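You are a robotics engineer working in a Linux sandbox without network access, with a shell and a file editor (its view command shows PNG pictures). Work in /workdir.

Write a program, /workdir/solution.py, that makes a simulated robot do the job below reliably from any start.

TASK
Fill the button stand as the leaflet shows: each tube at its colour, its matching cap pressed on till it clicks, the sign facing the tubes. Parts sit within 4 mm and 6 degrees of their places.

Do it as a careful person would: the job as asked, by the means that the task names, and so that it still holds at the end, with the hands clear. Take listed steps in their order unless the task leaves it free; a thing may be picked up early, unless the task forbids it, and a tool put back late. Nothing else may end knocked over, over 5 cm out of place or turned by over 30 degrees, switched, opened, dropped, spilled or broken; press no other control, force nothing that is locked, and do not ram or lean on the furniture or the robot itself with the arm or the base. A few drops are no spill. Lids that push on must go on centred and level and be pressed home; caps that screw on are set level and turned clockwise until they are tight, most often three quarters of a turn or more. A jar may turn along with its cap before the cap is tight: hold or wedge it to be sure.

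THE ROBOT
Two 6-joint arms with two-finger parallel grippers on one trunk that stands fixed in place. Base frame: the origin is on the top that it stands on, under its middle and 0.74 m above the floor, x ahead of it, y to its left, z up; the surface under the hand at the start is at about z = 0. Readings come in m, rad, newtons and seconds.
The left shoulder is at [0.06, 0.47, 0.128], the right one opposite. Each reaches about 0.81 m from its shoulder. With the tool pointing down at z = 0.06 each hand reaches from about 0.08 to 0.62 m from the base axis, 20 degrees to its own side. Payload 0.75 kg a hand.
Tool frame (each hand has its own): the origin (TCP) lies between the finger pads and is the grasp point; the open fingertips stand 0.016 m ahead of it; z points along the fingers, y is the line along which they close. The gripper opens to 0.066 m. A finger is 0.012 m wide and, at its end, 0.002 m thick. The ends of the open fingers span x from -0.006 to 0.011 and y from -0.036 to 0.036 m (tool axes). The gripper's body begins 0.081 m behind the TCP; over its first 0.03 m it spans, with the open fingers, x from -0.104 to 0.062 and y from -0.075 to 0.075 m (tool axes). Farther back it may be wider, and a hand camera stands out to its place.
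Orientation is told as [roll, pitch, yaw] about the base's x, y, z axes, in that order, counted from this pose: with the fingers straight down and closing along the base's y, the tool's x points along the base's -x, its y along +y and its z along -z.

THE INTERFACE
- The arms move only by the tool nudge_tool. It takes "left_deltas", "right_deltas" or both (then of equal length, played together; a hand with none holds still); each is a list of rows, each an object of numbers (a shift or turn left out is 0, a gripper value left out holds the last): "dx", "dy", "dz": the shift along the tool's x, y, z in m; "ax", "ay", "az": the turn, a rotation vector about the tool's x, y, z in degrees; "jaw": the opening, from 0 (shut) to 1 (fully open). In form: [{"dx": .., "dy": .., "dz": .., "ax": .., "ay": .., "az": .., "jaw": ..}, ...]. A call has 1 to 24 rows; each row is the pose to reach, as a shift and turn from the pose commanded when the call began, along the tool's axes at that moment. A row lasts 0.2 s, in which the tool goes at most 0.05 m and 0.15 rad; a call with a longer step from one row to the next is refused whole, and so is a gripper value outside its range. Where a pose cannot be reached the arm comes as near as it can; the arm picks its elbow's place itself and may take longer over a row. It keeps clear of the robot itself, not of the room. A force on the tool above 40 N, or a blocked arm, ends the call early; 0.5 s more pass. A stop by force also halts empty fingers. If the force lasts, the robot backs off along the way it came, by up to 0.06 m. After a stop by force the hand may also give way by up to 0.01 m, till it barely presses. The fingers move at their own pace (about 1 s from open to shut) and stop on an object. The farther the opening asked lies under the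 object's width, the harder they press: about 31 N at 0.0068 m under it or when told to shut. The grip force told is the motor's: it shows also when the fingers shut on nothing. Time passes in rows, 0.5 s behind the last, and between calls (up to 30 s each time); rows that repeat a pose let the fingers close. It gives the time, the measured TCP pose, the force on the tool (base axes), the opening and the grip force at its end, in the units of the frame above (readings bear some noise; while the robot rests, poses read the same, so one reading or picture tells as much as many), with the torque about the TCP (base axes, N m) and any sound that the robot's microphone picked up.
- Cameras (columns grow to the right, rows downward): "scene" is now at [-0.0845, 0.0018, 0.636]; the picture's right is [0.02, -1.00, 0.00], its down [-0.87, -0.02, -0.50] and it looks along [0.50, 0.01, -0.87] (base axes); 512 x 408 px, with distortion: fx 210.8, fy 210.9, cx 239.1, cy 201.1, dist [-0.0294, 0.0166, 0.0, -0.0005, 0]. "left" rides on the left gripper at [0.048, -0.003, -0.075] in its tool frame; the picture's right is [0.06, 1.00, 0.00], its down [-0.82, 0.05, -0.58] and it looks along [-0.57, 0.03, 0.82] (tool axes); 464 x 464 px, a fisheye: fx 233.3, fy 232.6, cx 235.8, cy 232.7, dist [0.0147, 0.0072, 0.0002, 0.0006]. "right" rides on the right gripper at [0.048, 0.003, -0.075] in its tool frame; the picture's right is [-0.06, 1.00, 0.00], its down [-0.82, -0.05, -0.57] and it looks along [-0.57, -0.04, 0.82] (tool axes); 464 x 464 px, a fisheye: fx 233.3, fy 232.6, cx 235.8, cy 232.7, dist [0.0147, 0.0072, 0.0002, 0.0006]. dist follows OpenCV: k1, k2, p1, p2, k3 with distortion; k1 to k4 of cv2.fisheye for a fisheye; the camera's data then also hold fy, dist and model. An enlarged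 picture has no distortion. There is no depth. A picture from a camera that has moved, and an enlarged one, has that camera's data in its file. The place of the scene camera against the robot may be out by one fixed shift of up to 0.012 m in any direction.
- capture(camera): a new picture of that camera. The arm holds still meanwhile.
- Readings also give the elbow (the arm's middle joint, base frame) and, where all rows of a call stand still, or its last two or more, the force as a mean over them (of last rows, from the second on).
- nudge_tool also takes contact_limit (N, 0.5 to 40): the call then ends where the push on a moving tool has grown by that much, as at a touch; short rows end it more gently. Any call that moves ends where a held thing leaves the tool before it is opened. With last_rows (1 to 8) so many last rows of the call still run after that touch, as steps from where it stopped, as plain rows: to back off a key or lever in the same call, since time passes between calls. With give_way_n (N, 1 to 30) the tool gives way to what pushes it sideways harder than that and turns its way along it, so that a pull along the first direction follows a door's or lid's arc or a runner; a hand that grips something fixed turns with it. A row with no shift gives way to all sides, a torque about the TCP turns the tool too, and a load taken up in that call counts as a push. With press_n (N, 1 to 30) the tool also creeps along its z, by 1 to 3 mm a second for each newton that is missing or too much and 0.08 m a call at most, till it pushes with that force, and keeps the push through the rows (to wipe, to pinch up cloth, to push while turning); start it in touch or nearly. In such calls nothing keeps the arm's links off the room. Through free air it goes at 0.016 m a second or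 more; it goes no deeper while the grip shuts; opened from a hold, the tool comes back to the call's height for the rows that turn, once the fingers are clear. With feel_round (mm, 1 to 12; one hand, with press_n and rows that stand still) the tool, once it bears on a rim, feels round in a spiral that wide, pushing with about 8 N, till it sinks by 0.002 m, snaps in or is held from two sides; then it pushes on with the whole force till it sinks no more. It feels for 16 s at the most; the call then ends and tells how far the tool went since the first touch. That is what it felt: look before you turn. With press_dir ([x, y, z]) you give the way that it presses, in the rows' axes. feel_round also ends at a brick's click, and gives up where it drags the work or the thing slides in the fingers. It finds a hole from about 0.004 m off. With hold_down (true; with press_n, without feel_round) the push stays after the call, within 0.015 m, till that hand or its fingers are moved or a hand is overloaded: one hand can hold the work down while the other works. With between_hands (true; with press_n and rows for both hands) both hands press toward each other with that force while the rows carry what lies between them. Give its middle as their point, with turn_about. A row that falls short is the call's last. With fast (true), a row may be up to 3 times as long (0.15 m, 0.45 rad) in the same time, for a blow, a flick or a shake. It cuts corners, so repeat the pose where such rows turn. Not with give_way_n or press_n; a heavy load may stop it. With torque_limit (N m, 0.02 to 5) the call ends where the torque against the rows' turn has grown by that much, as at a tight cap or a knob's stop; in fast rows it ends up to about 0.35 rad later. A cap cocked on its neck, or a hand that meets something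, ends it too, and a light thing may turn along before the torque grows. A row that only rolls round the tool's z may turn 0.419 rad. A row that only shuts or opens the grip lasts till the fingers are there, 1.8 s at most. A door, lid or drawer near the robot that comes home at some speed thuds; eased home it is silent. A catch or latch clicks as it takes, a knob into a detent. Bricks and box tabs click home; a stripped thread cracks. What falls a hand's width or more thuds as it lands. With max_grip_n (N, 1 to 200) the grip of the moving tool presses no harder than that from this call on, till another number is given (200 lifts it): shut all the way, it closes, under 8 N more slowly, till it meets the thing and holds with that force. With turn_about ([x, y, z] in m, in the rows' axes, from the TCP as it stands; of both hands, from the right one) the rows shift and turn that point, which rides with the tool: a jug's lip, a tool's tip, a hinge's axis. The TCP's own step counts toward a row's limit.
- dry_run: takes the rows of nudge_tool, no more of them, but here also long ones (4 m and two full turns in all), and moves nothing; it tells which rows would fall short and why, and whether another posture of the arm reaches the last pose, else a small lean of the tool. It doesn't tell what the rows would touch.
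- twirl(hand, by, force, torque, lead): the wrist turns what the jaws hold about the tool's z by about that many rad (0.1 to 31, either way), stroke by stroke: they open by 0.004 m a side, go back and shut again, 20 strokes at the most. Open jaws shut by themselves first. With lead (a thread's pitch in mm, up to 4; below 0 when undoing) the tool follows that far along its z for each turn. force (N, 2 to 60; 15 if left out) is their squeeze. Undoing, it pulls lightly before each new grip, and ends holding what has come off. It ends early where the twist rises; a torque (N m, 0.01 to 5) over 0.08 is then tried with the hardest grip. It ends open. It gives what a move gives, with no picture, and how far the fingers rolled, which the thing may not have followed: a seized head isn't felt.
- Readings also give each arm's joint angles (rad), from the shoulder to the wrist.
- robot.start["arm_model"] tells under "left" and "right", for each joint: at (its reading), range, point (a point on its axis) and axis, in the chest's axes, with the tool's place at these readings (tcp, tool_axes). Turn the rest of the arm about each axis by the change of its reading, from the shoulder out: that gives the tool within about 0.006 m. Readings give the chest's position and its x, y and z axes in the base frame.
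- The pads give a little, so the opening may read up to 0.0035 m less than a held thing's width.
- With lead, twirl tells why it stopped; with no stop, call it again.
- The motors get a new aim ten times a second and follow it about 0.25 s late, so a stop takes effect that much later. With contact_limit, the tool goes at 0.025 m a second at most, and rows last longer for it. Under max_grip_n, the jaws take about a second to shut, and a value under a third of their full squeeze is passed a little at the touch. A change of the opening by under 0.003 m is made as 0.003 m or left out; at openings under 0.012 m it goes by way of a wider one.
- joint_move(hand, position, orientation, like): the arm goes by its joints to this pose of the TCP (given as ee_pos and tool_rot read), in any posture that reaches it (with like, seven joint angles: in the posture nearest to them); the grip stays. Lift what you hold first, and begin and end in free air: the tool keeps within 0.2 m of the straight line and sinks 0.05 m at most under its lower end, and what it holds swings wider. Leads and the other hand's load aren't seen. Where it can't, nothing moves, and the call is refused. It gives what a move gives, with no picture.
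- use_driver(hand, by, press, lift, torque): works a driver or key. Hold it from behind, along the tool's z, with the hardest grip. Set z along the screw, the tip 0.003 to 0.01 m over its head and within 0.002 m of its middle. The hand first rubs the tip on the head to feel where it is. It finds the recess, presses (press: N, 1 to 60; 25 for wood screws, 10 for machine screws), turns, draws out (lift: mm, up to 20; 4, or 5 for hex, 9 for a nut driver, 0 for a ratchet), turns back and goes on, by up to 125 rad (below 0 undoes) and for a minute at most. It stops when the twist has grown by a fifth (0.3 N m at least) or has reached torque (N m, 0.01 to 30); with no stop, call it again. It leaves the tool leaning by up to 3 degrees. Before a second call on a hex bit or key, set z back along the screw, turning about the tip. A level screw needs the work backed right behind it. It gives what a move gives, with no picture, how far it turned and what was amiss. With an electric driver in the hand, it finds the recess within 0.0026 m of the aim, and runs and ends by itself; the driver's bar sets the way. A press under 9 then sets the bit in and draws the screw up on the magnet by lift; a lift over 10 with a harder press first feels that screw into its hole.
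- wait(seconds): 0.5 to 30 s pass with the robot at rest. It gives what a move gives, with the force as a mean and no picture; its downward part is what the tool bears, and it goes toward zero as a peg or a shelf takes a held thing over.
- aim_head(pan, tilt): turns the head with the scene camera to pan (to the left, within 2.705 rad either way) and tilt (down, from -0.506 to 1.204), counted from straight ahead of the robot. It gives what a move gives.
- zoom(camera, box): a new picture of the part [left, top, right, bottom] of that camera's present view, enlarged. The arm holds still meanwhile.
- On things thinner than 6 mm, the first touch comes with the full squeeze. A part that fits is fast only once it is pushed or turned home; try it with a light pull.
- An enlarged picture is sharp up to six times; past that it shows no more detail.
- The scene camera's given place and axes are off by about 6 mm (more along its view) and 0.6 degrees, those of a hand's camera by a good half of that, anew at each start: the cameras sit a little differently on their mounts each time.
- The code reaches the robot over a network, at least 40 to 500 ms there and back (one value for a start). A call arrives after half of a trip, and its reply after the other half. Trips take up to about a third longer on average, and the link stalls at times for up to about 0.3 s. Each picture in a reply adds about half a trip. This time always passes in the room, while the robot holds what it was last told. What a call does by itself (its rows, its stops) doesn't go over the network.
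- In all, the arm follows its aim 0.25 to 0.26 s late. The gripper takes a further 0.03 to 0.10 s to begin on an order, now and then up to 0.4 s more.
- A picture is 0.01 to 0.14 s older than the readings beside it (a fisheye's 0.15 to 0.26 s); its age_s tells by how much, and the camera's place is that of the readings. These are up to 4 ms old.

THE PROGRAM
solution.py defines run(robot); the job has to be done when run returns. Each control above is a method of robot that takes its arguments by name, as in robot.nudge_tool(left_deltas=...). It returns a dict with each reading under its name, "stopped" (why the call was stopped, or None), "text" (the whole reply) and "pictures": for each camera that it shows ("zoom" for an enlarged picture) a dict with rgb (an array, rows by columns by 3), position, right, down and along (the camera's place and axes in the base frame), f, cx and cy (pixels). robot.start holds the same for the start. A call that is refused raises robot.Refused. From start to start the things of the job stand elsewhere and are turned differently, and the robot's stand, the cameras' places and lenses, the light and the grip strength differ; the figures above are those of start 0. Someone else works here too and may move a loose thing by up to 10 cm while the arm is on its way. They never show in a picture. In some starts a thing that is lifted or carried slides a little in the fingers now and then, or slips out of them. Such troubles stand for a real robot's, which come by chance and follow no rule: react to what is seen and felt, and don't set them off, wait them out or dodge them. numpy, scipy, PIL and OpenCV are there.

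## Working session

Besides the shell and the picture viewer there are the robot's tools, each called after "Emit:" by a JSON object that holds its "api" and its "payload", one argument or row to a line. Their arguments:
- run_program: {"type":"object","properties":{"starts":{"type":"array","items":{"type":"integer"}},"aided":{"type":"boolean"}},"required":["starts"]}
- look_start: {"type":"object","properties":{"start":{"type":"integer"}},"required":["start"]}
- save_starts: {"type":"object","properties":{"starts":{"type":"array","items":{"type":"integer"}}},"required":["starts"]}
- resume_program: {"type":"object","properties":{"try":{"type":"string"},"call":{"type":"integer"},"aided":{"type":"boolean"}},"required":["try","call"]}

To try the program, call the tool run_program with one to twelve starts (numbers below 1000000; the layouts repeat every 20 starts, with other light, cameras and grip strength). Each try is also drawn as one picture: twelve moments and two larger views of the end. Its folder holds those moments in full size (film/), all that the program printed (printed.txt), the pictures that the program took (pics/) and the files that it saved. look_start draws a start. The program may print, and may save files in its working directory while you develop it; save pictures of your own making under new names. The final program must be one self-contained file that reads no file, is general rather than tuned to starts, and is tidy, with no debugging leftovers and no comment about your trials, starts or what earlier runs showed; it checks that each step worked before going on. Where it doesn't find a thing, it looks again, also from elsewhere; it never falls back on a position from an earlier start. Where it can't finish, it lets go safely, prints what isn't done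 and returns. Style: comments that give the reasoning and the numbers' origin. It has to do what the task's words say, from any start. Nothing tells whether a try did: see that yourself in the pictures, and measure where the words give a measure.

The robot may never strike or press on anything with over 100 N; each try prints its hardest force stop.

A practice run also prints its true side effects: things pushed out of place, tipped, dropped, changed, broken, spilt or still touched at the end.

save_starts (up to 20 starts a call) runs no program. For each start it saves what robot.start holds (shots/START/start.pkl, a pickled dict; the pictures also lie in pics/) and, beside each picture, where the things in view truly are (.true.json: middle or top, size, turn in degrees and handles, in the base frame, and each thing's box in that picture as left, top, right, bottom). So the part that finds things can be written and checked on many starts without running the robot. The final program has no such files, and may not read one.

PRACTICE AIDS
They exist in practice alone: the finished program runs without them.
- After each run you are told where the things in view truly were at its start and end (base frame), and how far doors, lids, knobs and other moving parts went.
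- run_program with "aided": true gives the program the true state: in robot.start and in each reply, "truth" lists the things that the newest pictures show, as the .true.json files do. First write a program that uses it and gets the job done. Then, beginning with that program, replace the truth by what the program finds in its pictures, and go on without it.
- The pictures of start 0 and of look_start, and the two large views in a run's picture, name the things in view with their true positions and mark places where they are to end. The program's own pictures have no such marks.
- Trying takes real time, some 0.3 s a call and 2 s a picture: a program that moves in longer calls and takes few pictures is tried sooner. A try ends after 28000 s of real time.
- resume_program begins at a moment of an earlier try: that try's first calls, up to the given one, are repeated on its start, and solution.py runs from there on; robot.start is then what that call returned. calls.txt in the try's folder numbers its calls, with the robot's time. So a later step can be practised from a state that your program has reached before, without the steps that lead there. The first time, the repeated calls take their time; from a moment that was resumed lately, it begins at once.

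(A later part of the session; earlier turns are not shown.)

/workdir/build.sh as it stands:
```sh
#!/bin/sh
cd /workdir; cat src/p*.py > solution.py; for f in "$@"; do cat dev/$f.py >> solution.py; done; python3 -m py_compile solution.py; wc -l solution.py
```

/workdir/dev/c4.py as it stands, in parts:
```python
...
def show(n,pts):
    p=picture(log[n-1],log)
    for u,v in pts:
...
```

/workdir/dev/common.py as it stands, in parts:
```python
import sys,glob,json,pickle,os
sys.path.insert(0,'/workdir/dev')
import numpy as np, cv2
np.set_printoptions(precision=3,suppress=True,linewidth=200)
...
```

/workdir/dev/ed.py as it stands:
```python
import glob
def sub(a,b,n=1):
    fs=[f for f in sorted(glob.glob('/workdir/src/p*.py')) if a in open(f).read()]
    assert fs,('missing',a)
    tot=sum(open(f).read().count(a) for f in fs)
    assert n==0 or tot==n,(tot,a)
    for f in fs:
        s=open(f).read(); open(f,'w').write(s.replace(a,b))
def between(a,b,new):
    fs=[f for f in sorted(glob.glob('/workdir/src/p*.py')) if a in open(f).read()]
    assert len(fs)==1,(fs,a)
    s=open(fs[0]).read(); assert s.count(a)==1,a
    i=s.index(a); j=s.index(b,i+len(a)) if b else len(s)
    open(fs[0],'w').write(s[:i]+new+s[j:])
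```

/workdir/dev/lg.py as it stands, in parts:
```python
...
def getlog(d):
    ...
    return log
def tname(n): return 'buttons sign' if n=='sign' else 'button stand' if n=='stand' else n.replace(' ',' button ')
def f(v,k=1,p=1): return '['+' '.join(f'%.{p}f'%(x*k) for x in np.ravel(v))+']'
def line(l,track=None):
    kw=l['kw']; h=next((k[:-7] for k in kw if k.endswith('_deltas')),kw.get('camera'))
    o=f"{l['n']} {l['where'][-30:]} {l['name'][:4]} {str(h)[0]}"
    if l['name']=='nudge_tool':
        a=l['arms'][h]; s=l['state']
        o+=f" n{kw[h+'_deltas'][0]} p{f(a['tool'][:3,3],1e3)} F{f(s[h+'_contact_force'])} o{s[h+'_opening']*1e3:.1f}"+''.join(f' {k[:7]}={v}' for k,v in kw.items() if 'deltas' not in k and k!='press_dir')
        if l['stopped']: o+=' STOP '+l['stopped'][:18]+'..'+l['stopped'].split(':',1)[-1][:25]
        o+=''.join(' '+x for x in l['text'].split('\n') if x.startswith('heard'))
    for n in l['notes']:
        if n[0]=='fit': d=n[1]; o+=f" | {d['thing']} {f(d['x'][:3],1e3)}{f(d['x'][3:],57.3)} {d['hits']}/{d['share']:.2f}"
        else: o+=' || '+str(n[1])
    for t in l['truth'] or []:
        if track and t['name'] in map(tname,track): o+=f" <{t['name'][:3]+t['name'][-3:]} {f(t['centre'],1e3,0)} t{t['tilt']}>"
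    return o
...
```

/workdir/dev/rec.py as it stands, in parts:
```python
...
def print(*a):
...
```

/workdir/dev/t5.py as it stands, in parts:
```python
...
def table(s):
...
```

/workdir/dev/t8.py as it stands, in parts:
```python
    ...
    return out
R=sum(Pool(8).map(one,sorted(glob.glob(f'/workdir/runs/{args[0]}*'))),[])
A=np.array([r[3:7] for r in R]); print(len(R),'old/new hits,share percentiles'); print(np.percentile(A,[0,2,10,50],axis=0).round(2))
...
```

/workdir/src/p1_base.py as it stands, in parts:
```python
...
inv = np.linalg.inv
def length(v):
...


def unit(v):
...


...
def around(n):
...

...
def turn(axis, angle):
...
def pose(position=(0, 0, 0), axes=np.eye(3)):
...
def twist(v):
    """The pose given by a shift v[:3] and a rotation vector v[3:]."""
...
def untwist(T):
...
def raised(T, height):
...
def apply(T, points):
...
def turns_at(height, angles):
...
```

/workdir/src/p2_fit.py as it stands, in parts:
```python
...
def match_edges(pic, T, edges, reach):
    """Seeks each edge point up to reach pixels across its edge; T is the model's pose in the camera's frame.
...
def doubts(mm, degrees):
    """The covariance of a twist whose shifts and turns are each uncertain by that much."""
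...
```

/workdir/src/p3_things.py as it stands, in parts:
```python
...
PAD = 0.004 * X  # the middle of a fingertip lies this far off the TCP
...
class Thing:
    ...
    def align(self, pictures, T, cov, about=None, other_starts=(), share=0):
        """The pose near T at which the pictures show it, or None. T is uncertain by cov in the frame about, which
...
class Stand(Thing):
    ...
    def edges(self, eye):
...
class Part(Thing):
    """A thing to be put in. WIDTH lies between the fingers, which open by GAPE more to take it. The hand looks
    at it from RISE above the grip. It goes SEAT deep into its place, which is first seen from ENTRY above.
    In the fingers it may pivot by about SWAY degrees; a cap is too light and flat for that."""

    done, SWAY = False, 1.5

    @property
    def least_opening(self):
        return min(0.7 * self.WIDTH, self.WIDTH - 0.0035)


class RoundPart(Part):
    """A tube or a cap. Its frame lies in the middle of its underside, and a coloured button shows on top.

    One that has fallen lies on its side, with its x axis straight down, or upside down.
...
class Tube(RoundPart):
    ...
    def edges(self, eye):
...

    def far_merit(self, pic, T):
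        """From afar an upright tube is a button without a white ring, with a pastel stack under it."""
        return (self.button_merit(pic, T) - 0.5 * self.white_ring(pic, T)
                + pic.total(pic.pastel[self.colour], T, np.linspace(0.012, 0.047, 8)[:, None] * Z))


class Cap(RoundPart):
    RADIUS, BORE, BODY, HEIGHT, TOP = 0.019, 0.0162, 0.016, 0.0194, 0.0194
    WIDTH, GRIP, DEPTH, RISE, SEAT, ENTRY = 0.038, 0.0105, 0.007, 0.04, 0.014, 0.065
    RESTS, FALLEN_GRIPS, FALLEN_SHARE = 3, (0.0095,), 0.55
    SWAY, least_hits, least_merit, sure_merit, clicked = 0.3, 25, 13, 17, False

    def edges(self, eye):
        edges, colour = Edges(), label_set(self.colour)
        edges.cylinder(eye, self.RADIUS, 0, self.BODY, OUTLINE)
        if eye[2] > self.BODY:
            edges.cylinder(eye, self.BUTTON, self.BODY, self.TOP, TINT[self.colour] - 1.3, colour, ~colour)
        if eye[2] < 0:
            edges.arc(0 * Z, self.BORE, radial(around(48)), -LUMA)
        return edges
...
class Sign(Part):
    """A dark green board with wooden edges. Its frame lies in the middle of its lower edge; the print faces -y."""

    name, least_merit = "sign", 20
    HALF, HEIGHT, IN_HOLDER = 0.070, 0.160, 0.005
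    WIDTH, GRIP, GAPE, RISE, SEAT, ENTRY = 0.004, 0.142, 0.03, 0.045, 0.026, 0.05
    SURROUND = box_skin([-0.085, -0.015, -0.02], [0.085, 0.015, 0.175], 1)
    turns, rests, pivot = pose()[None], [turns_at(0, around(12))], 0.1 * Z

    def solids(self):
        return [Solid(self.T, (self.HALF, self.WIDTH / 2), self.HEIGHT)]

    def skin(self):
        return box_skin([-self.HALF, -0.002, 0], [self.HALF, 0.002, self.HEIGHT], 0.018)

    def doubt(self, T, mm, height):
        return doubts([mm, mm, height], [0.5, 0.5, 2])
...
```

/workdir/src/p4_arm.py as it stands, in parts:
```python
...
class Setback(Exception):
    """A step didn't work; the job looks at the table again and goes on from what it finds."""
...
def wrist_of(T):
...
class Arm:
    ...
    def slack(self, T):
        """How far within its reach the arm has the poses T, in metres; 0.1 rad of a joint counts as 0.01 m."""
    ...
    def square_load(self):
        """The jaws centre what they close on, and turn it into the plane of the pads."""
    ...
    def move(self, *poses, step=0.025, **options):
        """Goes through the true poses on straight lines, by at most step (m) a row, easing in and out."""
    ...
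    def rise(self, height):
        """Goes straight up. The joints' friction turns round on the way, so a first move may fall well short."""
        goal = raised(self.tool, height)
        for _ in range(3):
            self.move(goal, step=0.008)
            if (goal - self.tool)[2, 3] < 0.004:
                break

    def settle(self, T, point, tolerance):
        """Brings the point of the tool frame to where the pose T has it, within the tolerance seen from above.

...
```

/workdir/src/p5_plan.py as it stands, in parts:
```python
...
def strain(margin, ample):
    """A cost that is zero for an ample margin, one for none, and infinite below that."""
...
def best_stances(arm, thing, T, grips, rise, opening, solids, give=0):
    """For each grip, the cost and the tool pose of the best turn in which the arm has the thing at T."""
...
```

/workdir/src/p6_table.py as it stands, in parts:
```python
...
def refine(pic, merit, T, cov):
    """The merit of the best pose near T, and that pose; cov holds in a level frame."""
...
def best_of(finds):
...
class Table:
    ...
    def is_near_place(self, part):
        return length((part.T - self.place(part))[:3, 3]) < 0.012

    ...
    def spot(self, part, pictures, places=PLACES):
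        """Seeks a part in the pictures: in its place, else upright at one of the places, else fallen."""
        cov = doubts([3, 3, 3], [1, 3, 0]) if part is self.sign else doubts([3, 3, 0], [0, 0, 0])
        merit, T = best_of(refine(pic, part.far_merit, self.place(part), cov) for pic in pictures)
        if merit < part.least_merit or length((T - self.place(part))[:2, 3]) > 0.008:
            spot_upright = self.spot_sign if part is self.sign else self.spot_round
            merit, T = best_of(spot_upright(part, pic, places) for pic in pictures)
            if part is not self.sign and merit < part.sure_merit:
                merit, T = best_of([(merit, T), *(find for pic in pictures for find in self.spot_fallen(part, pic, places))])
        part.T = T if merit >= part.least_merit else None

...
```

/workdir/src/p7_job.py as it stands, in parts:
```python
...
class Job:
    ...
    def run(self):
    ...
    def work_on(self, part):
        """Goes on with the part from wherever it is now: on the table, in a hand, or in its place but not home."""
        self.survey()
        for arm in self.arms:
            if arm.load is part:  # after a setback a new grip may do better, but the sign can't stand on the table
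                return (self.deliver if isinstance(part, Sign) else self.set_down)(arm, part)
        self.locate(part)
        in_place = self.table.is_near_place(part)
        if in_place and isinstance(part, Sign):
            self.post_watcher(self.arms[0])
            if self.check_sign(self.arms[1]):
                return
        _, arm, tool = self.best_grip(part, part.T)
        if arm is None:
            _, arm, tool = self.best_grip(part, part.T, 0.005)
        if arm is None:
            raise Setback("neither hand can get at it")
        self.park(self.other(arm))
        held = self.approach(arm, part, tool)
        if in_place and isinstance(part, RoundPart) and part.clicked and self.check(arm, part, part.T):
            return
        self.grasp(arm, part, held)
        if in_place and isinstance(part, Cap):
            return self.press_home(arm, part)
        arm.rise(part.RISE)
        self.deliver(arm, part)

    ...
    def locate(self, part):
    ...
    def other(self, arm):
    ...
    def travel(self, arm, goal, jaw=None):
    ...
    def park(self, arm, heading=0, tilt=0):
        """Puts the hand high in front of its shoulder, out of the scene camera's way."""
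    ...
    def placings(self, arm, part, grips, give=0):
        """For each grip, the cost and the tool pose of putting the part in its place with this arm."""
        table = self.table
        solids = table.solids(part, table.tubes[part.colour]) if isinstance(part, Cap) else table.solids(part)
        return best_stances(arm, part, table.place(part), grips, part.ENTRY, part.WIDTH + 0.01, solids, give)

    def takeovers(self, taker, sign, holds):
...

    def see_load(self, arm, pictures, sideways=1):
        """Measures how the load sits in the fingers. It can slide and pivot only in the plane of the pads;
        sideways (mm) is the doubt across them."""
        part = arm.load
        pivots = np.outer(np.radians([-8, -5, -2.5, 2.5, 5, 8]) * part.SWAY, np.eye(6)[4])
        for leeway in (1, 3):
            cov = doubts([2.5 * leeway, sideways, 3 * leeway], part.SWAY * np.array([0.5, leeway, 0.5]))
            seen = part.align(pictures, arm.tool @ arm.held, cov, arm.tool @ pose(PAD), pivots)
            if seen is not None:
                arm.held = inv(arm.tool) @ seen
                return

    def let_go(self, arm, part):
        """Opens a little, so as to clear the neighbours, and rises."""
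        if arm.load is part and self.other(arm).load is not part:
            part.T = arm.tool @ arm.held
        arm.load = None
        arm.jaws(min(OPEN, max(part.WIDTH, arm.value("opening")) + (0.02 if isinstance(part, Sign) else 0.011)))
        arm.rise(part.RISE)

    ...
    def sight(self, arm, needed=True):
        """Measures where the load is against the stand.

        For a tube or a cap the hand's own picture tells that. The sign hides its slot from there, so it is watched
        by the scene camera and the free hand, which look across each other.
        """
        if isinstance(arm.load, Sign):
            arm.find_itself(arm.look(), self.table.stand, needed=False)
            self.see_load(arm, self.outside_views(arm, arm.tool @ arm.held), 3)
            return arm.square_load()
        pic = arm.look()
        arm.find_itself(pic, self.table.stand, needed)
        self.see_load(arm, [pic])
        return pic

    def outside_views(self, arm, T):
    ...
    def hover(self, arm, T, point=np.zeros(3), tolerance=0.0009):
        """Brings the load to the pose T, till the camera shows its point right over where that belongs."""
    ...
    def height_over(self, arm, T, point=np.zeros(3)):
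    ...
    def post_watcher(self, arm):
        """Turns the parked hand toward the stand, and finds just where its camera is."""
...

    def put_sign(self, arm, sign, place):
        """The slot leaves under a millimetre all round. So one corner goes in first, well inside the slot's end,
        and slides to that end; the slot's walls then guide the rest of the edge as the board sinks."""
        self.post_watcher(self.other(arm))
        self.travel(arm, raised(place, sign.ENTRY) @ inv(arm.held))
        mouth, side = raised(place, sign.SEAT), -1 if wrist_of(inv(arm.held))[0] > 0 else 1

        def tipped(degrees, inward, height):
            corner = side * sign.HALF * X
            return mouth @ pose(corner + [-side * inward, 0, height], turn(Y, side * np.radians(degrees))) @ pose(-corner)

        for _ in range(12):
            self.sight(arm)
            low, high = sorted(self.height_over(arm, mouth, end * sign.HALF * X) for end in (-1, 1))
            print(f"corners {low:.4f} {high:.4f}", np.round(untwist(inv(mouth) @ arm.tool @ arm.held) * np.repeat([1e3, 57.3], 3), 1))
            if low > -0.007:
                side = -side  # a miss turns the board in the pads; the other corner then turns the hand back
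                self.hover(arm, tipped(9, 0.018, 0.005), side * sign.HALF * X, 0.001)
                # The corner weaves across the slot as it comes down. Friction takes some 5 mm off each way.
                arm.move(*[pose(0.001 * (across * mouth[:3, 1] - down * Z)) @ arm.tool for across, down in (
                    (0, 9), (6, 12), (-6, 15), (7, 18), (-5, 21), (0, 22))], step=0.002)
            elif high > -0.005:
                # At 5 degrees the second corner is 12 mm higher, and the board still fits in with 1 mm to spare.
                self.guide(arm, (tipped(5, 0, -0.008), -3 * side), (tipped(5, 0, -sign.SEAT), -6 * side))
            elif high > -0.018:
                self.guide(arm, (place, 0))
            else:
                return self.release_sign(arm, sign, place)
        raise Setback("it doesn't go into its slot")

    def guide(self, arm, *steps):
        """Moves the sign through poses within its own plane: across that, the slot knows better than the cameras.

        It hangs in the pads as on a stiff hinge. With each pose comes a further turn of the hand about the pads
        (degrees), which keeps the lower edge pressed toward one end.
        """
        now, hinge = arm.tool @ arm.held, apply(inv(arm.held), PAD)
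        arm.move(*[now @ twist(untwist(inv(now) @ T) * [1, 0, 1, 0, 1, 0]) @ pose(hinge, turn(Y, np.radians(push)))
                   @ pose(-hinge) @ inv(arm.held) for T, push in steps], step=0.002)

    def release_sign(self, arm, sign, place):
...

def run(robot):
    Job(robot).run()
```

```bash
cd /workdir/dev; python3 - <<'E'
from ed import *
# ---- parts
sub('''    In the fingers it may pivot by about SWAY degrees; a cap is too light and flat for that."""

    done, SWAY = False, 1.5
''','''    In the fingers it may turn by about SWAY degrees about the tool's axes, and by any of PIVOTS after a knock."""

    SWAY, PIVOTS = (0.75, 1.5, 0.75), (-12, -7.5, -4, 4, 7.5, 12)
    done, berths = False, pose()[None]  # the ways in which it can be in its place, home or not
''')
sub('''    SWAY, least_hits, least_merit, sure_merit, clicked = 0.3, 25, 13, 17, False
''','''    SWAY, PIVOTS = (0.15, 0.3, 0.15), ()  # it is too light and flat to turn
    least_hits, least_merit, sure_merit, clicked = 25, 13, 17, False
''')
sub('''        return min(0.7 * self.WIDTH, self.WIDTH - 0.0035)
''','''        return min(0.7 * self.WIDTH, self.WIDTH - 0.0035)

    def certainty(self, pictures, T):
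        """From 1 up, a fit at T can be trusted."""
        return 1
''')
sub('''    turns, rests, pivot = pose()[None], [turns_at(0, around(12))], 0.1 * Z
''','''    SWAY = (0.75, 7, 0.75)  # it hangs in the pads as on a hinge
    turns, rests, pivot = pose()[None], [turns_at(0, around(12))], 0.1 * Z
    # Home, or with one corner on the slot's bottom and the lower edge on the slot's other end.
    berths = np.array([pose(), *(pose([-0.012 * side, 0, 0.0135], turn(Y, 0.19 * side)) for side in (-1, 1))])
''')
sub('''    def far_merit(self, pic, T):
        """Its face's colour''','''    def certainty(self, pictures, T):
        """Seen edge on, a tipped board looks like a level one. So 35 points of its face's outline have to show."""
        eyes = apply(inv(T), [pic.T[:3, 3] for pic in pictures])
        return max(len(match_edges(pic, inv(pic.T) @ T, self.edges(eye), 1.5)[0]) * (abs(unit(eye - self.pivot)[1]) > 0.3)
                   for pic, eye in zip(pictures, eyes)) / 35

    def far_merit(self, pic, T):
        """Its face's colour''')
# ---- table
sub("return length((part.T - self.place(part))[:3, 3]) < 0.012","return length((part.T - self.place(part) @ part.berths)[:, :3, 3]).min() < 0.012")
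sub('''        merit, T = best_of(refine(pic, part.far_merit, self.place(part), cov) for pic in pictures)
        if merit < part.least_merit or length((T - self.place(part))[:2, 3]) > 0.008:
''','''        berths = self.place(part) @ part.berths
        merit, T = best_of(refine(pic, part.far_merit, berth, cov) for pic in pictures for berth in berths)
        if merit < part.least_merit or length((T - berths)[:, :2, 3]).min() > 0.008:
''')
# ---- arm
sub('''        """Goes straight up. The joints' friction turns round on the way, so a first move may fall well short."""
        goal = raised(self.tool, height)
        for _ in range(3):
            self.move(goal, step=0.008)
            if (goal - self.tool)[2, 3] < 0.004:
                break
''','''        """Goes straight up. The joints' friction turns round on the way, so a first move may fall well short."""
        goal = raised(self.tool, height)
        for _ in range(3):
            self.move(goal, step=0.008)
            if (goal - self.tool)[2, 3] < 0.004:
                return
        if (goal - self.tool)[2, 3] > 0.02:
            raise Setback(f"the {self.name} hand doesn't come up")
''')
# ---- job
sub('''        self.locate(part)
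        in_place = self.table.is_near_place(part)
        if in_place and isinstance(part, Sign):
            self.post_watcher(self.arms[0])
            if self.check_sign(self.arms[1]):
                return
''','''        if isinstance(part, Sign) and (part.T is None or self.table.is_near_place(part)):
            self.post_watcher(self.arms[0])
            if self.check_sign(self.arms[1]):
                return
        self.locate(part)
        in_place = self.table.is_near_place(part)
''')
between("    def see_load(","    def let_go(",'''    def see_load(self, arm, pictures, sideways=1):
        """Measures how the load sits in the fingers, and tells whether that worked. It can slide and pivot only in
        the plane of the pads; sideways (mm) is the doubt across them."""
        part = arm.load
        pivots = np.outer(np.radians(part.PIVOTS), np.eye(6)[4])
        for leeway in (1, 3):
            cov = doubts([2.5 * leeway, sideways, 3 * leeway], np.multiply(part.SWAY, [1, leeway, 1]))
            seen = part.align(pictures, arm.tool @ arm.held, cov, arm.tool @ pose(PAD), pivots)
            if seen is not None and part.certainty(pictures, seen) >= 1:
                arm.held = inv(arm.tool) @ seen
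                return True
        return False

''')
sub('''            self.see_load(arm, self.outside_views(arm, arm.tool @ arm.held), 3)
            return arm.square_load()
''','''            if not self.see_load(arm, self.outside_views(arm, arm.tool @ arm.held), 1.5):
                raise Setback("no camera shows its face")
            return arm.square_load()
''')
sub('''        return best_stances(arm, part, table.place(part), grips, part.ENTRY, part.WIDTH + 0.01, solids, give)
''','''        costs, tools = best_stances(arm, part, table.place(part), grips, part.ENTRY, part.WIDTH + 0.01, solids, give)
        if isinstance(part, Sign):  # the hand needs room to tip the board either way
            tipped = raised(tools, part.SEAT)[:, None] @ pose(axes=turn(Y, np.array([-0.2, 0.2])))
            costs = costs + np.minimum(strain(arm.slack(tipped).min(1) + 0.01, 0.025), 2)
        return costs, tools
''')
between("    def put_sign(","def run(robot)",'''    def put_sign(self, arm, sign, place):
        """The slot leaves under a millimetre all round, and a level board that misses it jams. So one corner goes in
        first, well inside the slot's end, and swings against that end; from there the board sinks along its side."""
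        self.post_watcher(self.other(arm))
        self.travel(arm, raised(place, sign.ENTRY) @ inv(arm.held))
        self.sight(arm)
        mouth, first = raised(place, sign.SEAT), 1 if wrist_of(inv(arm.held))[0] > 0 else -1

        def tipped(degrees, inward, height):
            corner = side * sign.HALF * X
            return mouth @ pose(corner + [-side * inward, 0, height], turn(Y, side * np.radians(degrees))) @ pose(-corner)

        def depths():
            self.sight(arm)
            found = sorted(-self.height_over(arm, mouth, end * sign.HALF * X) for end in (-1, 1))
            print("corners", np.round(found, 4), np.round(untwist(inv(mouth) @ arm.tool @ arm.held) * np.repeat([1e3, 57.3], 3), 1))
            return found

        for side in (first, -first) * 2:  # a miss turns the board in the pads; the other corner then turns the hand back
            self.hover(arm, tipped(11, 0.014, 0.005), side * sign.HALF * X, 0.001)
            # The corner weaves across the slot as it comes down. Friction takes some 5 mm off each way.
            level = raised(arm.tool, -self.height_over(arm, mouth, side * sign.HALF * X))
            arm.move(*[pose(0.001 * (across * mouth[:3, 1] - down * Z)) @ level for across, down in (
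                (0, 4), (6, 6), (-6, 8), (7, 9), (-5, 10), (0, 11))], step=0.002)
            if depths()[1] > 0.0045:
                break
            arm.rise(0.02)
        else:
            raise Setback("its corner doesn't find the slot")
        # Tipped by under 8 degrees, the board fits into the slot's length. At 7 the second corner is 17 mm higher.
        against, *sinking = self.guides(arm, (tipped(7, 0, -0.007), -3 * side), (tipped(4, 0, -0.014), -6 * side),
                                        (tipped(2, 0, -sign.SEAT), -8 * side))
        self.work_into(arm, against)
        arm.move(*sinking, step=0.002)
        shallow, deep = depths()
        if deep < 0.01:
            raise Setback("its corner came out of the slot")
        if shallow < 0.005:  # jammed; it stands by itself, and a new grip undoes its turn in the pads
            self.work_into(arm, raised(arm.tool, 0.004))
        else:
            if shallow < 0.018:
                arm.move(*self.guides(arm, (place, 0)), step=0.002)
                depths()
            # It drops the last bit. Pressed down or sideways, it would spring over and lean on the slot's wall.
            for _ in range(2):
                arm.move(raised(place, 0.002) @ inv(arm.held), step=0.002, contact_limit=5)
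        self.let_go(arm, sign)
        self.park(arm)
        if not self.check_sign(arm):
            raise Setback("it isn't seen down in its slot")

    def guides(self, arm, *steps):
        """Tool poses that bring the sign to poses within its own plane: across that, the slot knows best.

        With each pose comes a further turn of the hand about the pads (degrees). The board slips in them as on a
        stiff hinge, and so stays pressed against the slot's end.
        """
        now, hinge = arm.tool @ arm.held, apply(inv(arm.held), PAD)
        return [now @ twist(untwist(inv(now) @ T) * [1, 0, 1, 0, 1, 0]) @ pose(hinge, turn(Y, np.radians(push)))
                @ pose(-hinge) @ inv(arm.held) for T, push in steps]

    def work_into(self, arm, T):
        """Goes to the tool pose, and again while friction leaves it short in the plane of the pads."""
        for _ in range(4):
            arm.move(T, step=0.002)
            off = untwist(inv(T) @ arm.tool)
            if length(off[[0, 2]]) < 0.002 and abs(off[4]) < 0.02:
                break

    def check_sign(self, arm):
        """Both its lower corners have to be down; a corner that has missed the slot stands 26 mm higher."""
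        sign = self.table.sign
        place = self.table.place(sign)
        pictures = self.outside_views(arm, place)
        fits = [sign.align(pictures, berth, doubts([3, 2, 2], [2, 2, 1])) for berth in place @ sign.berths]
        certainty, seen = best_of((0 if T is None else sign.certainty(pictures, T), T) for T in fits)
        print("end", round(certainty, 1), seen is not None and np.round(untwist(inv(place) @ seen) * np.repeat([1e3, 57.3], 3), 1))
        if certainty >= 1:
            sign.T, sign.done = seen, apply(inv(place) @ seen, [sign.HALF * X, -sign.HALF * X])[:, 2].max() < 0.007
        return sign.done


''')
E
cat signonly.py; cd ..; ./build.sh signonly rec
```

```text
_run1=Job.run
def _only(self):
    self.table.parts=self.table.parts
    for p in self.table.parts[:8]: p.skip=True
    w=Job.work_on
    def work(self,part):
        if getattr(part,'skip',0): raise StopIteration
        w(self,part)
    self.link.call("aim_head", pan=0, tilt=1.0)
    part=self.table.sign
    for _ in range(2):
        try: self.work_on(part)
        except Setback as why: print(f"{part.name}: {why}")
        if part.done: break
    for arm in self.arms: self.park(arm)
Job.run=_only
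1880 solution.py
```

```bash
cd /workdir; sed -i 's/for _ in range(2):/for _ in range(4):/' dev/signonly.py; ./build.sh signonly rec; cat > dev/ss.py <<'E'
# ss.py RUN : sign-step summary
import sys; args=sys.argv[1:]; sys.argv=['x']
from lg import *
for d in sorted(glob.glob(f'/workdir/runs/{args[0]}*'),key=lambda d:int(d.split('start')[-1])):
    log=getlog(d); tr={}; S0=None; o=[]; F=0
    for l in log:
        tr.update({t['name']:t for t in l['truth'] or []})
        if S0 is None and 'button stand' in tr: S0=tr['button stand']
        if 'put_sign' in l['where']: F=max(F,*(length(l['state'][h+'_contact_force']) for h in('left','right')))
        for n in l['notes']:
            if n[0]=='print' and n[1].startswith(('corn','sign')):
                v=n[1]
                if v.startswith('corn'):
                    x=np.array(v.replace('[',' ').replace(']',' ').split()[1:],float); v=f"d{x[0]*1e3:.0f}/{x[1]*1e3:.0f} x{x[2]:.0f} t{x[6]:.0f}"
                o.append(f"{l['n']}:{v}")
    st=tr['button stand']; S=pose(st['centre'][:2]+[.04],turn(Z,np.radians(st['yaw']))); t=tr['buttons sign']
    print(d.split('start')[-1],f"F{F:.0f} stand{length(np.subtract(st['centre'],S0['centre']))*1e3:.0f} end{f(apply(inv(S),t['centre'])-[0,.0382,.054],1e3)}t{t['tilt']} |",'; '.join(o))
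E
```

```text
1880 solution.py
```

Emit:
{"api": "run_program", "payload": {
  "starts": [101,102,103,105,107,111,112,113,114,115,116,117],
  "aided": true
}}

```text
start 101: the program crashed; ended at 59 s after 33 calls; force stops 0; side effects: none; picture: runs/022_start101/film.png
truly, at the start (base frame, m): button stand middle [0.278, 0.047, 0.02], turned 171.0 degrees; red button tube middle [0.405, 0.305, 0.045], turned -159.0 degrees; yellow button tube middle [0.324, 0.302, 0.045], turned -139.0 degrees; green button tube middle [0.19, 0.182, 0.045], turned -180.0 degrees; blue button tube middle [0.361, 0.232, 0.045], turned -19.0 degrees; buttons sign middle [0.346, -0.249, 0.085], turned -93.0 degrees; red button cap middle [0.28, -0.124, 0.01], turned -35.0 degrees; yellow button cap middle [0.096, -0.189, 0.01], turned -132.0 degrees; green button cap middle [0.232, -0.207, 0.01], turned 127.0 degrees; blue button cap middle [0.234, -0.318, 0.01], turned 19.0 degrees; sign holder middle [0.346, -0.249, 0.015], turned -93.0 degrees; leaflet middle [0.563, 0.043, 0.133], turned -94.0 degrees
truly, at the end (base frame, m): button stand middle [0.278, 0.047, 0.02], turned 171.0 degrees; red button tube middle [0.405, 0.305, 0.045], turned -159.0 degrees; yellow button tube middle [0.324, 0.302, 0.045], turned -139.0 degrees; green button tube middle [0.19, 0.182, 0.045], turned -180.0 degrees; blue button tube middle [0.361, 0.232, 0.045], turned -19.0 degrees; buttons sign middle [0.346, -0.249, 0.085], turned -93.0 degrees; red button cap middle [0.28, -0.124, 0.01], turned -35.0 degrees; yellow button cap middle [0.096, -0.189, 0.01], turned -132.0 degrees; green button cap middle [0.232, -0.207, 0.01], turned 127.0 degrees; blue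 button cap middle [0.234, -0.318, 0.01], turned 19.0 degrees; purple sieve middle [0.335, 0.608, 0.012], turned 35.0 degrees; orange sieve middle [0.21, 0.608, 0.012], turned -65.0 degrees; sign holder middle [0.346, -0.249, 0.015], turned -93.0 degrees; green sieve middle [0.335, 0.738, 0.012], turned -15.0 degrees; catch pan middle [0.21, 0.738, 0.012], turned -90.0 degrees; bead funnel middle [0.445, 0.76, 0.035], turned -90.0 degrees
Traceback (most recent call last):
  File "solution.py", line 1879, in run
    try: _run0(robot)
         ~~~~~^^^^^^^
  File "solution.py", line 1821, in run
    Job(robot).run()
    ~~~~~~~~~~~~~~^^
  File "solution.py", line 1833, in _only
    try: self.work_on(part)
         ~~~~~~~~~~~~^^^^^^
  File "solution.py", line 1380, in work_on
    _, arm, tool = self.best_grip(part, part.T)
                   ~~~~~~~~~~~~~~^^^^^^^^^^^^^^
  File "solution.py", line 1513, in best_grip
    passing = 1.2 + self.takeovers(self.other(arm), part, grips[able])[0] if isinstance(part, Sign) else 5
                    ~~~~~~~~~~~~~~^^^^^^^^^^^^^^^^^^^^^^^^^^^^^^^^^^^^
  File "solution.py", line 1495, in takeovers
    costs = costs + self.placings(taker, sign, grips)[0]
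                    ~~~~~~~~~~~~~^^^^^^^^^^^^^^^^^^^^
  File "solution.py", line 1489, in placings
    costs = costs + np.minimum(strain(arm.slack(tipped).min(1) + 0.01, 0.025), 2)
                                      ~~~~~~~~~^^^^^^^^
  File "solution.py", line 889, in slack
    q = backward(shoulder, T)
  File "solution.py", line 796, in backward
    M = turn(Y, -slope) @ turn(Z, -bearing(w)) @ T[..., :3, :3] @ FLANGE.T
        ~~~~^^^^^^^^^^^
  File "solution.py", line 39, in turn
    return Rotation.from_rotvec(np.multiply.outer(angle, axis)).as_matrix()
           ~~~~~~~~~~~~~~~~~~~~^^^^^^^^^^^^^^^^^^^^^^^^^^^^^^^^
  File "scipy/spatial/transform/_rotation.pyx", line 1280, in scipy.spatial.transform._rotation.Rotation.from_rotvec
ValueError: Expected `rot_vec` to have shape (3,) or (N, 3), got (116, 2, 3)

start 102: the program crashed; ended at 54 s after 33 calls; force stops 0; side effects: none; picture: runs/022_start102/film.png
truly, at the start (base frame, m): button stand middle [0.255, 0.022, 0.02], turned -21.0 degrees; red button tube middle [0.411, 0.355, 0.045], turned 113.0 degrees; yellow button tube middle [0.406, 0.283, 0.045], turned 52.0 degrees; green button tube middle [0.209, 0.207, 0.045], turned -143.0 degrees; blue button tube middle [0.272, 0.222, 0.045], turned -81.0 degrees; buttons sign middle [0.39, -0.273, 0.085], turned -91.0 degrees; red button cap middle [0.275, -0.153, 0.01], turned 97.0 degrees; yellow button cap middle [0.134, -0.119, 0.01], turned 170.0 degrees; green button cap middle [0.216, -0.189, 0.01], turned -91.0 degrees; blue button cap middle [0.201, -0.257, 0.01], turned 63.0 degrees; sign holder middle [0.39, -0.273, 0.015], turned -91.0 degrees; leaflet middle [0.566, 0.004, 0.133], turned -85.0 degrees; purple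 sieve middle [0.335, 0.558, 0.012], turned 35.0 degrees
truly, at the end (base frame, m): button stand middle [0.255, 0.022, 0.02], turned -21.0 degrees; red button tube middle [0.411, 0.355, 0.045], turned 113.0 degrees; yellow button tube middle [0.406, 0.283, 0.045], turned 52.0 degrees; green button tube middle [0.209, 0.207, 0.045], turned -143.0 degrees; blue button tube middle [0.272, 0.222, 0.045], turned -81.0 degrees; buttons sign middle [0.39, -0.273, 0.085], turned -91.0 degrees; red button cap middle [0.275, -0.153, 0.01], turned 97.0 degrees; yellow button cap middle [0.134, -0.119, 0.01], turned 170.0 degrees; green button cap middle [0.216, -0.189, 0.01], turned -91.0 degrees; blue button cap middle [0.201, -0.257, 0.01], turned 63.0 degrees; purple sieve middle [0.335, 0.558, 0.012], turned 35.0 degrees; orange sieve middle [0.21, 0.558, 0.012], turned -65.0 degrees; sign holder middle [0.39, -0.273, 0.015], turned -91.0 degrees; green sieve middle [0.335, 0.688, 0.012], turned -15.0 degrees; catch pan middle [0.21, 0.688, 0.012], turned -90.0 degrees; bead funnel middle [0.445, 0.71, 0.035], turned -90.0 degrees
Traceback (most recent call last):
  File "solution.py", line 1879, in run
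    try: _run0(robot)
         ~~~~~^^^^^^^
  File "solution.py", line 1821, in run
    Job(robot).run()
    ~~~~~~~~~~~~~~^^
  File "solution.py", line 1833, in _only
    try: self.work_on(part)
         ~~~~~~~~~~~~^^^^^^
  File "solution.py", line 1380, in work_on
    _, arm, tool = self.best_grip(part, part.T)
                   ~~~~~~~~~~~~~~^^^^^^^^^^^^^^
  File "solution.py", line 1513, in best_grip
    passing = 1.2 + self.takeovers(self.other(arm), part, grips[able])[0] if isinstance(part, Sign) else 5
                    ~~~~~~~~~~~~~~^^^^^^^^^^^^^^^^^^^^^^^^^^^^^^^^^^^^
  File "solution.py", line 1495, in takeovers
    costs = costs + self.placings(taker, sign, grips)[0]
                    ~~~~~~~~~~~~~^^^^^^^^^^^^^^^^^^^^
  File "solution.py", line 1489, in placings
    costs = costs + np.minimum(strain(arm.slack(tipped).min(1) + 0.01, 0.025), 2)
                                      ~~~~~~~~~^^^^^^^^
  File "solution.py", line 889, in slack
    q = backward(shoulder, T)
  File "solution.py", line 796, in backward
    M = turn(Y, -slope) @ turn(Z, -bearing(w)) @ T[..., :3, :3] @ FLANGE.T
        ~~~~^^^^^^^^^^^
  File "solution.py", line 39, in turn
    return Rotation.from_rotvec(np.multiply.outer(angle, axis)).as_matrix()
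           ~~~~~~~~~~~~~~~~~~~~^^^^^^^^^^^^^^^^^^^^^^^^^^^^^^^^
  File "scipy/spatial/transform/_rotation.pyx", line 1280, in scipy.spatial.transform._rotation.Rotation.from_rotvec
ValueError: Expected `rot_vec` to have shape (3,) or (N, 3), got (116, 2, 3)

start 103: the program crashed; ended at 58 s after 33 calls; force stops 0; side effects: none; picture: runs/022_start103/film.png
truly, at the start (base frame, m): button stand middle [0.397, 0.043, 0.02], turned 2.0 degrees; red button tube middle [0.438, 0.226, 0.045], turned -106.0 degrees; yellow button tube middle [0.384, 0.37, 0.045], turned 138.0 degrees; green button tube middle [0.282, 0.178, 0.045], turned 44.0 degrees; blue button tube middle [0.285, 0.262, 0.045], turned 141.0 degrees; buttons sign middle [0.479, -0.209, 0.085], turned -81.0 degrees; red button cap middle [0.301, -0.121, 0.01], turned 64.0 degrees; yellow button cap middle [0.222, -0.014, 0.01], turned 156.0 degrees; green button cap middle [0.27, -0.285, 0.01], turned -113.0 degrees; blue button cap middle [0.105, -0.133, 0.01], turned 168.0 degrees; sign holder middle [0.479, -0.209, 0.015], turned -81.0 degrees; leaflet middle [0.643, 0.114, 0.133], turned -92.0 degrees
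truly, at the end (base frame, m): button stand middle [0.397, 0.043, 0.02], turned 2.0 degrees; red button tube middle [0.438, 0.226, 0.045], turned -106.0 degrees; yellow button tube middle [0.384, 0.37, 0.045], turned 138.0 degrees; green button tube middle [0.282, 0.178, 0.045], turned 44.0 degrees; blue button tube middle [0.285, 0.262, 0.045], turned 141.0 degrees; buttons sign middle [0.479, -0.209, 0.085], turned -81.0 degrees; red button cap middle [0.301, -0.121, 0.01], turned 64.0 degrees; yellow button cap middle [0.222, -0.014, 0.01], turned 156.0 degrees; green button cap middle [0.27, -0.285, 0.01], turned -113.0 degrees; blue button cap middle [0.105, -0.133, 0.01], turned 168.0 degrees; orange sieve middle [0.26, 0.558, 0.012], turned -65.0 degrees; purple sieve middle [0.385, 0.558, 0.012], turned 35.0 degrees; catch pan middle [0.26, 0.688, 0.012], turned -90.0 degrees; green sieve middle [0.385, 0.688, 0.012], turned -15.0 degrees; sign holder middle [0.479, -0.209, 0.015], turned -81.0 degrees; bead funnel middle [0.495, 0.71, 0.035], turned -90.0 degrees
Traceback (most recent call last):
  File "solution.py", line 1879, in run
    try: _run0(robot)
         ~~~~~^^^^^^^
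  File "solution.py", line 1821, in run
    Job(robot).run()
    ~~~~~~~~~~~~~~^^
  File "solution.py", line 1833, in _only
    try: self.work_on(part)
         ~~~~~~~~~~~~^^^^^^
  File "solution.py", line 1380, in work_on
    _, arm, tool = self.best_grip(part, part.T)
                   ~~~~~~~~~~~~~~^^^^^^^^^^^^^^
  File "solution.py", line 1513, in best_grip
    passing = 1.2 + self.takeovers(self.other(arm), part, grips[able])[0] if isinstance(part, Sign) else 5
                    ~~~~~~~~~~~~~~^^^^^^^^^^^^^^^^^^^^^^^^^^^^^^^^^^^^
  File "solution.py", line 1495, in takeovers
    costs = costs + self.placings(taker, sign, grips)[0]
                    ~~~~~~~~~~~~~^^^^^^^^^^^^^^^^^^^^
  File "solution.py", line 1489, in placings
    costs = costs + np.minimum(strain(arm.slack(tipped).min(1) + 0.01, 0.025), 2)
                                      ~~~~~~~~~^^^^^^^^
  File "solution.py", line 889, in slack
    q = backward(shoulder, T)
  File "solution.py", line 796, in backward
    M = turn(Y, -slope) @ turn(Z, -bearing(w)) @ T[..., :3, :3] @ FLANGE.T
        ~~~~^^^^^^^^^^^
  File "solution.py", line 39, in turn
    return Rotation.from_rotvec(np.multiply.outer(angle, axis)).as_matrix()
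           ~~~~~~~~~~~~~~~~~~~~^^^^^^^^^^^^^^^^^^^^^^^^^^^^^^^^
  File "scipy/spatial/transform/_rotation.pyx", line 1280, in scipy.spatial.transform._rotation.Rotation.from_rotvec
ValueError: Expected `rot_vec` to have shape (3,) or (N, 3), got (116, 2, 3)

start 105: the program crashed; ended at 51 s after 33 calls; force stops 0; side effects: none; picture: runs/022_start105/film.png
truly, at the start (base frame, m): button stand middle [0.373, 0.026, 0.02], turned 13.0 degrees; red button tube middle [0.312, 0.306, 0.045], turned -133.0 degrees; yellow button tube middle [0.384, 0.295, 0.045], turned 89.0 degrees; green button tube middle [0.299, 0.217, 0.045], turned -4.0 degrees; blue button tube middle [0.442, 0.17, 0.045], turned -175.0 degrees; buttons sign middle [0.48, -0.265, 0.085], turned -89.0 degrees; red button cap middle [0.305, -0.103, 0.01], turned -55.0 degrees; yellow button cap middle [0.121, -0.078, 0.01], turned 152.0 degrees; green button cap middle [0.212, -0.282, 0.01], turned -91.0 degrees; blue button cap middle [0.305, -0.181, 0.01], turned 21.0 degrees; sign holder middle [0.48, -0.265, 0.015], turned -89.0 degrees; leaflet middle [0.638, 0.072, 0.133], turned -94.0 degrees
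truly, at the end (base frame, m): button stand middle [0.373, 0.026, 0.02], turned 13.0 degrees; red button tube middle [0.312, 0.306, 0.045], turned -133.0 degrees; yellow button tube middle [0.384, 0.295, 0.045], turned 89.0 degrees; green button tube middle [0.299, 0.217, 0.045], turned -4.0 degrees; blue button tube middle [0.442, 0.17, 0.045], turned -175.0 degrees; buttons sign middle [0.48, -0.265, 0.085], turned -89.0 degrees; red button cap middle [0.305, -0.103, 0.01], turned -55.0 degrees; yellow button cap middle [0.121, -0.078, 0.01], turned 152.0 degrees; green button cap middle [0.212, -0.282, 0.01], turned -91.0 degrees; blue button cap middle [0.305, -0.181, 0.01], turned 21.0 degrees; orange sieve middle [0.26, 0.558, 0.012], turned -65.0 degrees; purple sieve middle [0.385, 0.558, 0.012], turned 35.0 degrees; catch pan middle [0.26, 0.688, 0.012], turned -90.0 degrees; green sieve middle [0.385, 0.688, 0.012], turned -15.0 degrees; sign holder middle [0.48, -0.265, 0.015], turned -89.0 degrees; bead funnel middle [0.495, 0.71, 0.035], turned -90.0 degrees
Traceback (most recent call last):
  File "solution.py", line 1879, in run
    try: _run0(robot)
         ~~~~~^^^^^^^
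  File "solution.py", line 1821, in run
    Job(robot).run()
    ~~~~~~~~~~~~~~^^
  File "solution.py", line 1833, in _only
    try: self.work_on(part)
         ~~~~~~~~~~~~^^^^^^
  File "solution.py", line 1380, in work_on
    _, arm, tool = self.best_grip(part, part.T)
                   ~~~~~~~~~~~~~~^^^^^^^^^^^^^^
  File "solution.py", line 1513, in best_grip
    passing = 1.2 + self.takeovers(self.other(arm), part, grips[able])[0] if isinstance(part, Sign) else 5
                    ~~~~~~~~~~~~~~^^^^^^^^^^^^^^^^^^^^^^^^^^^^^^^^^^^^
  File "solution.py", line 1495, in takeovers
    costs = costs + self.placings(taker, sign, grips)[0]
                    ~~~~~~~~~~~~~^^^^^^^^^^^^^^^^^^^^
  File "solution.py", line 1489, in placings
    costs = costs + np.minimum(strain(arm.slack(tipped).min(1) + 0.01, 0.025), 2)
                                      ~~~~~~~~~^^^^^^^^
  File "solution.py", line 889, in slack
    q = backward(shoulder, T)
  File "solution.py", line 796, in backward
    M = turn(Y, -slope) @ turn(Z, -bearing(w)) @ T[..., :3, :3] @ FLANGE.T
        ~~~~^^^^^^^^^^^
  File "solution.py", line 39, in turn
    return Rotation.from_rotvec(np.multiply.outer(angle, axis)).as_matrix()
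           ~~~~~~~~~~~~~~~~~~~~^^^^^^^^^^^^^^^^^^^^^^^^^^^^^^^^
  File "scipy/spatial/transform/_rotation.pyx", line 1280, in scipy.spatial.transform._rotation.Rotation.from_rotvec
ValueError: Expected `rot_vec` to have shape (3,) or (N, 3), got (116, 2, 3)

start 107: the program crashed; ended at 56 s after 33 calls; force stops 0; side effects: none; picture: runs/022_start107/film.png
truly, at the start (base frame, m): button stand middle [0.318, -0.006, 0.02], turned 10.0 degrees; red button tube middle [0.282, 0.3, 0.045], turned -11.0 degrees; yellow button tube middle [0.416, 0.229, 0.045], turned 76.0 degrees; green button tube middle [0.073, 0.081, 0.045], turned -174.0 degrees; blue button tube middle [0.259, 0.138, 0.045], turned -102.0 degrees; buttons sign middle [0.425, -0.269, 0.085], turned -108.0 degrees; red button cap middle [0.304, -0.125, 0.01], turned 4.0 degrees; yellow button cap middle [0.07, -0.141, 0.01], turned 158.0 degrees; green button cap middle [0.208, -0.325, 0.01], turned -57.0 degrees; blue button cap middle [0.157, -0.184, 0.01], turned -99.0 degrees; sign holder middle [0.425, -0.269, 0.015], turned -108.0 degrees; leaflet middle [0.598, 0.153, 0.133], turned -88.0 degrees
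truly, at the end (base frame, m): button stand middle [0.318, -0.006, 0.02], turned 10.0 degrees; red button tube middle [0.282, 0.3, 0.045], turned -11.0 degrees; yellow button tube middle [0.416, 0.229, 0.045], turned 76.0 degrees; green button tube middle [0.073, 0.081, 0.045], turned -174.0 degrees; blue button tube middle [0.259, 0.138, 0.045], turned -102.0 degrees; buttons sign middle [0.425, -0.269, 0.085], turned -108.0 degrees; red button cap middle [0.304, -0.125, 0.01], turned 4.0 degrees; yellow button cap middle [0.07, -0.141, 0.01], turned 158.0 degrees; green button cap middle [0.208, -0.325, 0.01], turned -57.0 degrees; blue button cap middle [0.157, -0.184, 0.01], turned -99.0 degrees; purple sieve middle [0.335, 0.558, 0.012], turned 35.0 degrees; orange sieve middle [0.21, 0.558, 0.012], turned -65.0 degrees; sign holder middle [0.425, -0.269, 0.015], turned -108.0 degrees; green sieve middle [0.335, 0.688, 0.012], turned -15.0 degrees; catch pan middle [0.21, 0.688, 0.012], turned -90.0 degrees; bead funnel middle [0.445, 0.71, 0.035], turned -90.0 degrees
Traceback (most recent call last):
  File "solution.py", line 1879, in run
    try: _run0(robot)
         ~~~~~^^^^^^^
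  File "solution.py", line 1821, in run
    Job(robot).run()
    ~~~~~~~~~~~~~~^^
  File "solution.py", line 1833, in _only
    try: self.work_on(part)
         ~~~~~~~~~~~~^^^^^^
  File "solution.py", line 1380, in work_on
    _, arm, tool = self.best_grip(part, part.T)
                   ~~~~~~~~~~~~~~^^^^^^^^^^^^^^
  File "solution.py", line 1513, in best_grip
    passing = 1.2 + self.takeovers(self.other(arm), part, grips[able])[0] if isinstance(part, Sign) else 5
                    ~~~~~~~~~~~~~~^^^^^^^^^^^^^^^^^^^^^^^^^^^^^^^^^^^^
  File "solution.py", line 1495, in takeovers
    costs = costs + self.placings(taker, sign, grips)[0]
                    ~~~~~~~~~~~~~^^^^^^^^^^^^^^^^^^^^
  File "solution.py", line 1489, in placings
    costs = costs + np.minimum(strain(arm.slack(tipped).min(1) + 0.01, 0.025), 2)
                                      ~~~~~~~~~^^^^^^^^
  File "solution.py", line 889, in slack
    q = backward(shoulder, T)
  File "solution.py", line 796, in backward
    M = turn(Y, -slope) @ turn(Z, -bearing(w)) @ T[..., :3, :3] @ FLANGE.T
        ~~~~^^^^^^^^^^^
  File "solution.py", line 39, in turn
    return Rotation.from_rotvec(np.multiply.outer(angle, axis)).as_matrix()
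           ~~~~~~~~~~~~~~~~~~~~^^^^^^^^^^^^^^^^^^^^^^^^^^^^^^^^
  File "scipy/spatial/transform/_rotation.pyx", line 1280, in scipy.spatial.transform._rotation.Rotation.from_rotvec
ValueError: Expected `rot_vec` to have shape (3,) or (N, 3), got (116, 2, 3)

start 111: the program crashed; ended at 55 s after 33 calls; force stops 0; side effects: none; picture: runs/022_start111/film.png
truly, at the start (base frame, m): button stand middle [0.318, -0.06, 0.02], turned -101.0 degrees; red button tube middle [0.361, 0.215, 0.045], turned -164.0 degrees; yellow button tube middle [0.243, 0.309, 0.045], turned -96.0 degrees; green button tube middle [0.164, 0.082, 0.045], turned 89.0 degrees; blue button tube middle [0.325, 0.146, 0.045], turned 58.0 degrees; buttons sign middle [0.46, -0.288, 0.085], turned -91.0 degrees; red button cap middle [0.377, -0.281, 0.01], turned -83.0 degrees; yellow button cap middle [0.315, -0.292, 0.01], turned -22.0 degrees; green button cap middle [0.312, -0.377, 0.01], turned -152.0 degrees; blue button cap middle [0.191, -0.276, 0.01], turned -175.0 degrees; sign holder middle [0.46, -0.288, 0.015], turned -91.0 degrees; leaflet middle [0.623, -0.059, 0.133], turned -93.0 degrees
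truly, at the end (base frame, m): button stand middle [0.318, -0.06, 0.02], turned -101.0 degrees; red button tube middle [0.361, 0.215, 0.045], turned -164.0 degrees; yellow button tube middle [0.243, 0.309, 0.045], turned -96.0 degrees; green button tube middle [0.164, 0.082, 0.045], turned 89.0 degrees; blue button tube middle [0.325, 0.146, 0.045], turned 58.0 degrees; buttons sign middle [0.46, -0.288, 0.085], turned -91.0 degrees; red button cap middle [0.377, -0.281, 0.01], turned -83.0 degrees; yellow button cap middle [0.315, -0.292, 0.01], turned -22.0 degrees; green button cap middle [0.312, -0.377, 0.01], turned -152.0 degrees; blue button cap middle [0.191, -0.276, 0.01], turned -175.0 degrees; orange sieve middle [0.26, 0.508, 0.012], turned -65.0 degrees; purple sieve middle [0.385, 0.508, 0.012], turned 35.0 degrees; catch pan middle [0.26, 0.638, 0.012], turned -90.0 degrees; green sieve middle [0.385, 0.638, 0.012], turned -15.0 degrees; sign holder middle [0.46, -0.288, 0.015], turned -91.0 degrees; bead funnel middle [0.495, 0.66, 0.035], turned -90.0 degrees
Traceback (most recent call last):
  File "solution.py", line 1879, in run
    try: _run0(robot)
         ~~~~~^^^^^^^
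  File "solution.py", line 1821, in run
    Job(robot).run()
    ~~~~~~~~~~~~~~^^
  File "solution.py", line 1833, in _only
    try: self.work_on(part)
         ~~~~~~~~~~~~^^^^^^
  File "solution.py", line 1380, in work_on
    _, arm, tool = self.best_grip(part, part.T)
                   ~~~~~~~~~~~~~~^^^^^^^^^^^^^^
  File "solution.py", line 1513, in best_grip
    passing = 1.2 + self.takeovers(self.other(arm), part, grips[able])[0] if isinstance(part, Sign) else 5
                    ~~~~~~~~~~~~~~^^^^^^^^^^^^^^^^^^^^^^^^^^^^^^^^^^^^
  File "solution.py", line 1495, in takeovers
    costs = costs + self.placings(taker, sign, grips)[0]
                    ~~~~~~~~~~~~~^^^^^^^^^^^^^^^^^^^^
  File "solution.py", line 1489, in placings
    costs = costs + np.minimum(strain(arm.slack(tipped).min(1) + 0.01, 0.025), 2)
                                      ~~~~~~~~~^^^^^^^^
  File "solution.py", line 889, in slack
    q = backward(shoulder, T)
  File "solution.py", line 796, in backward
    M = turn(Y, -slope) @ turn(Z, -bearing(w)) @ T[..., :3, :3] @ FLANGE.T
        ~~~~^^^^^^^^^^^
  File "solution.py", line 39, in turn
    return Rotation.from_rotvec(np.multiply.outer(angle, axis)).as_matrix()
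           ~~~~~~~~~~~~~~~~~~~~^^^^^^^^^^^^^^^^^^^^^^^^^^^^^^^^
  File "scipy/spatial/transform/_rotation.pyx", line 1280, in scipy.spatial.transform._rotation.Rotation.from_rotvec
ValueError: Expected `rot_vec` to have shape (3,) or (N, 3), got (116, 2, 3)

start 112: the program crashed; ended at 57 s after 33 calls; force stops 0; side effects: none; picture: runs/022_start112/film.png
truly, at the start (base frame, m): button stand middle [0.417, -0.079, 0.02], turned -80.0 degrees; red button tube middle [0.25, 0.268, 0.045], turned -164.0 degrees; yellow button tube middle [0.315, 0.251, 0.045], turned 75.0 degrees; green button tube middle [0.237, 0.051, 0.045], turned 110.0 degrees; blue button tube middle [0.22, 0.185, 0.045], turned 124.0 degrees; buttons sign middle [0.443, -0.347, 0.085], turned -88.0 degrees; red button cap middle [0.349, -0.293, 0.01], turned -135.0 degrees; yellow button cap middle [0.213, -0.208, 0.01], turned 41.0 degrees; green button cap middle [0.314, -0.37, 0.01], turned 32.0 degrees; blue button cap middle [0.167, -0.356, 0.01], turned -75.0 degrees; sign holder middle [0.443, -0.347, 0.015], turned -88.0 degrees; leaflet middle [0.655, -0.023, 0.133], turned -87.0 degrees
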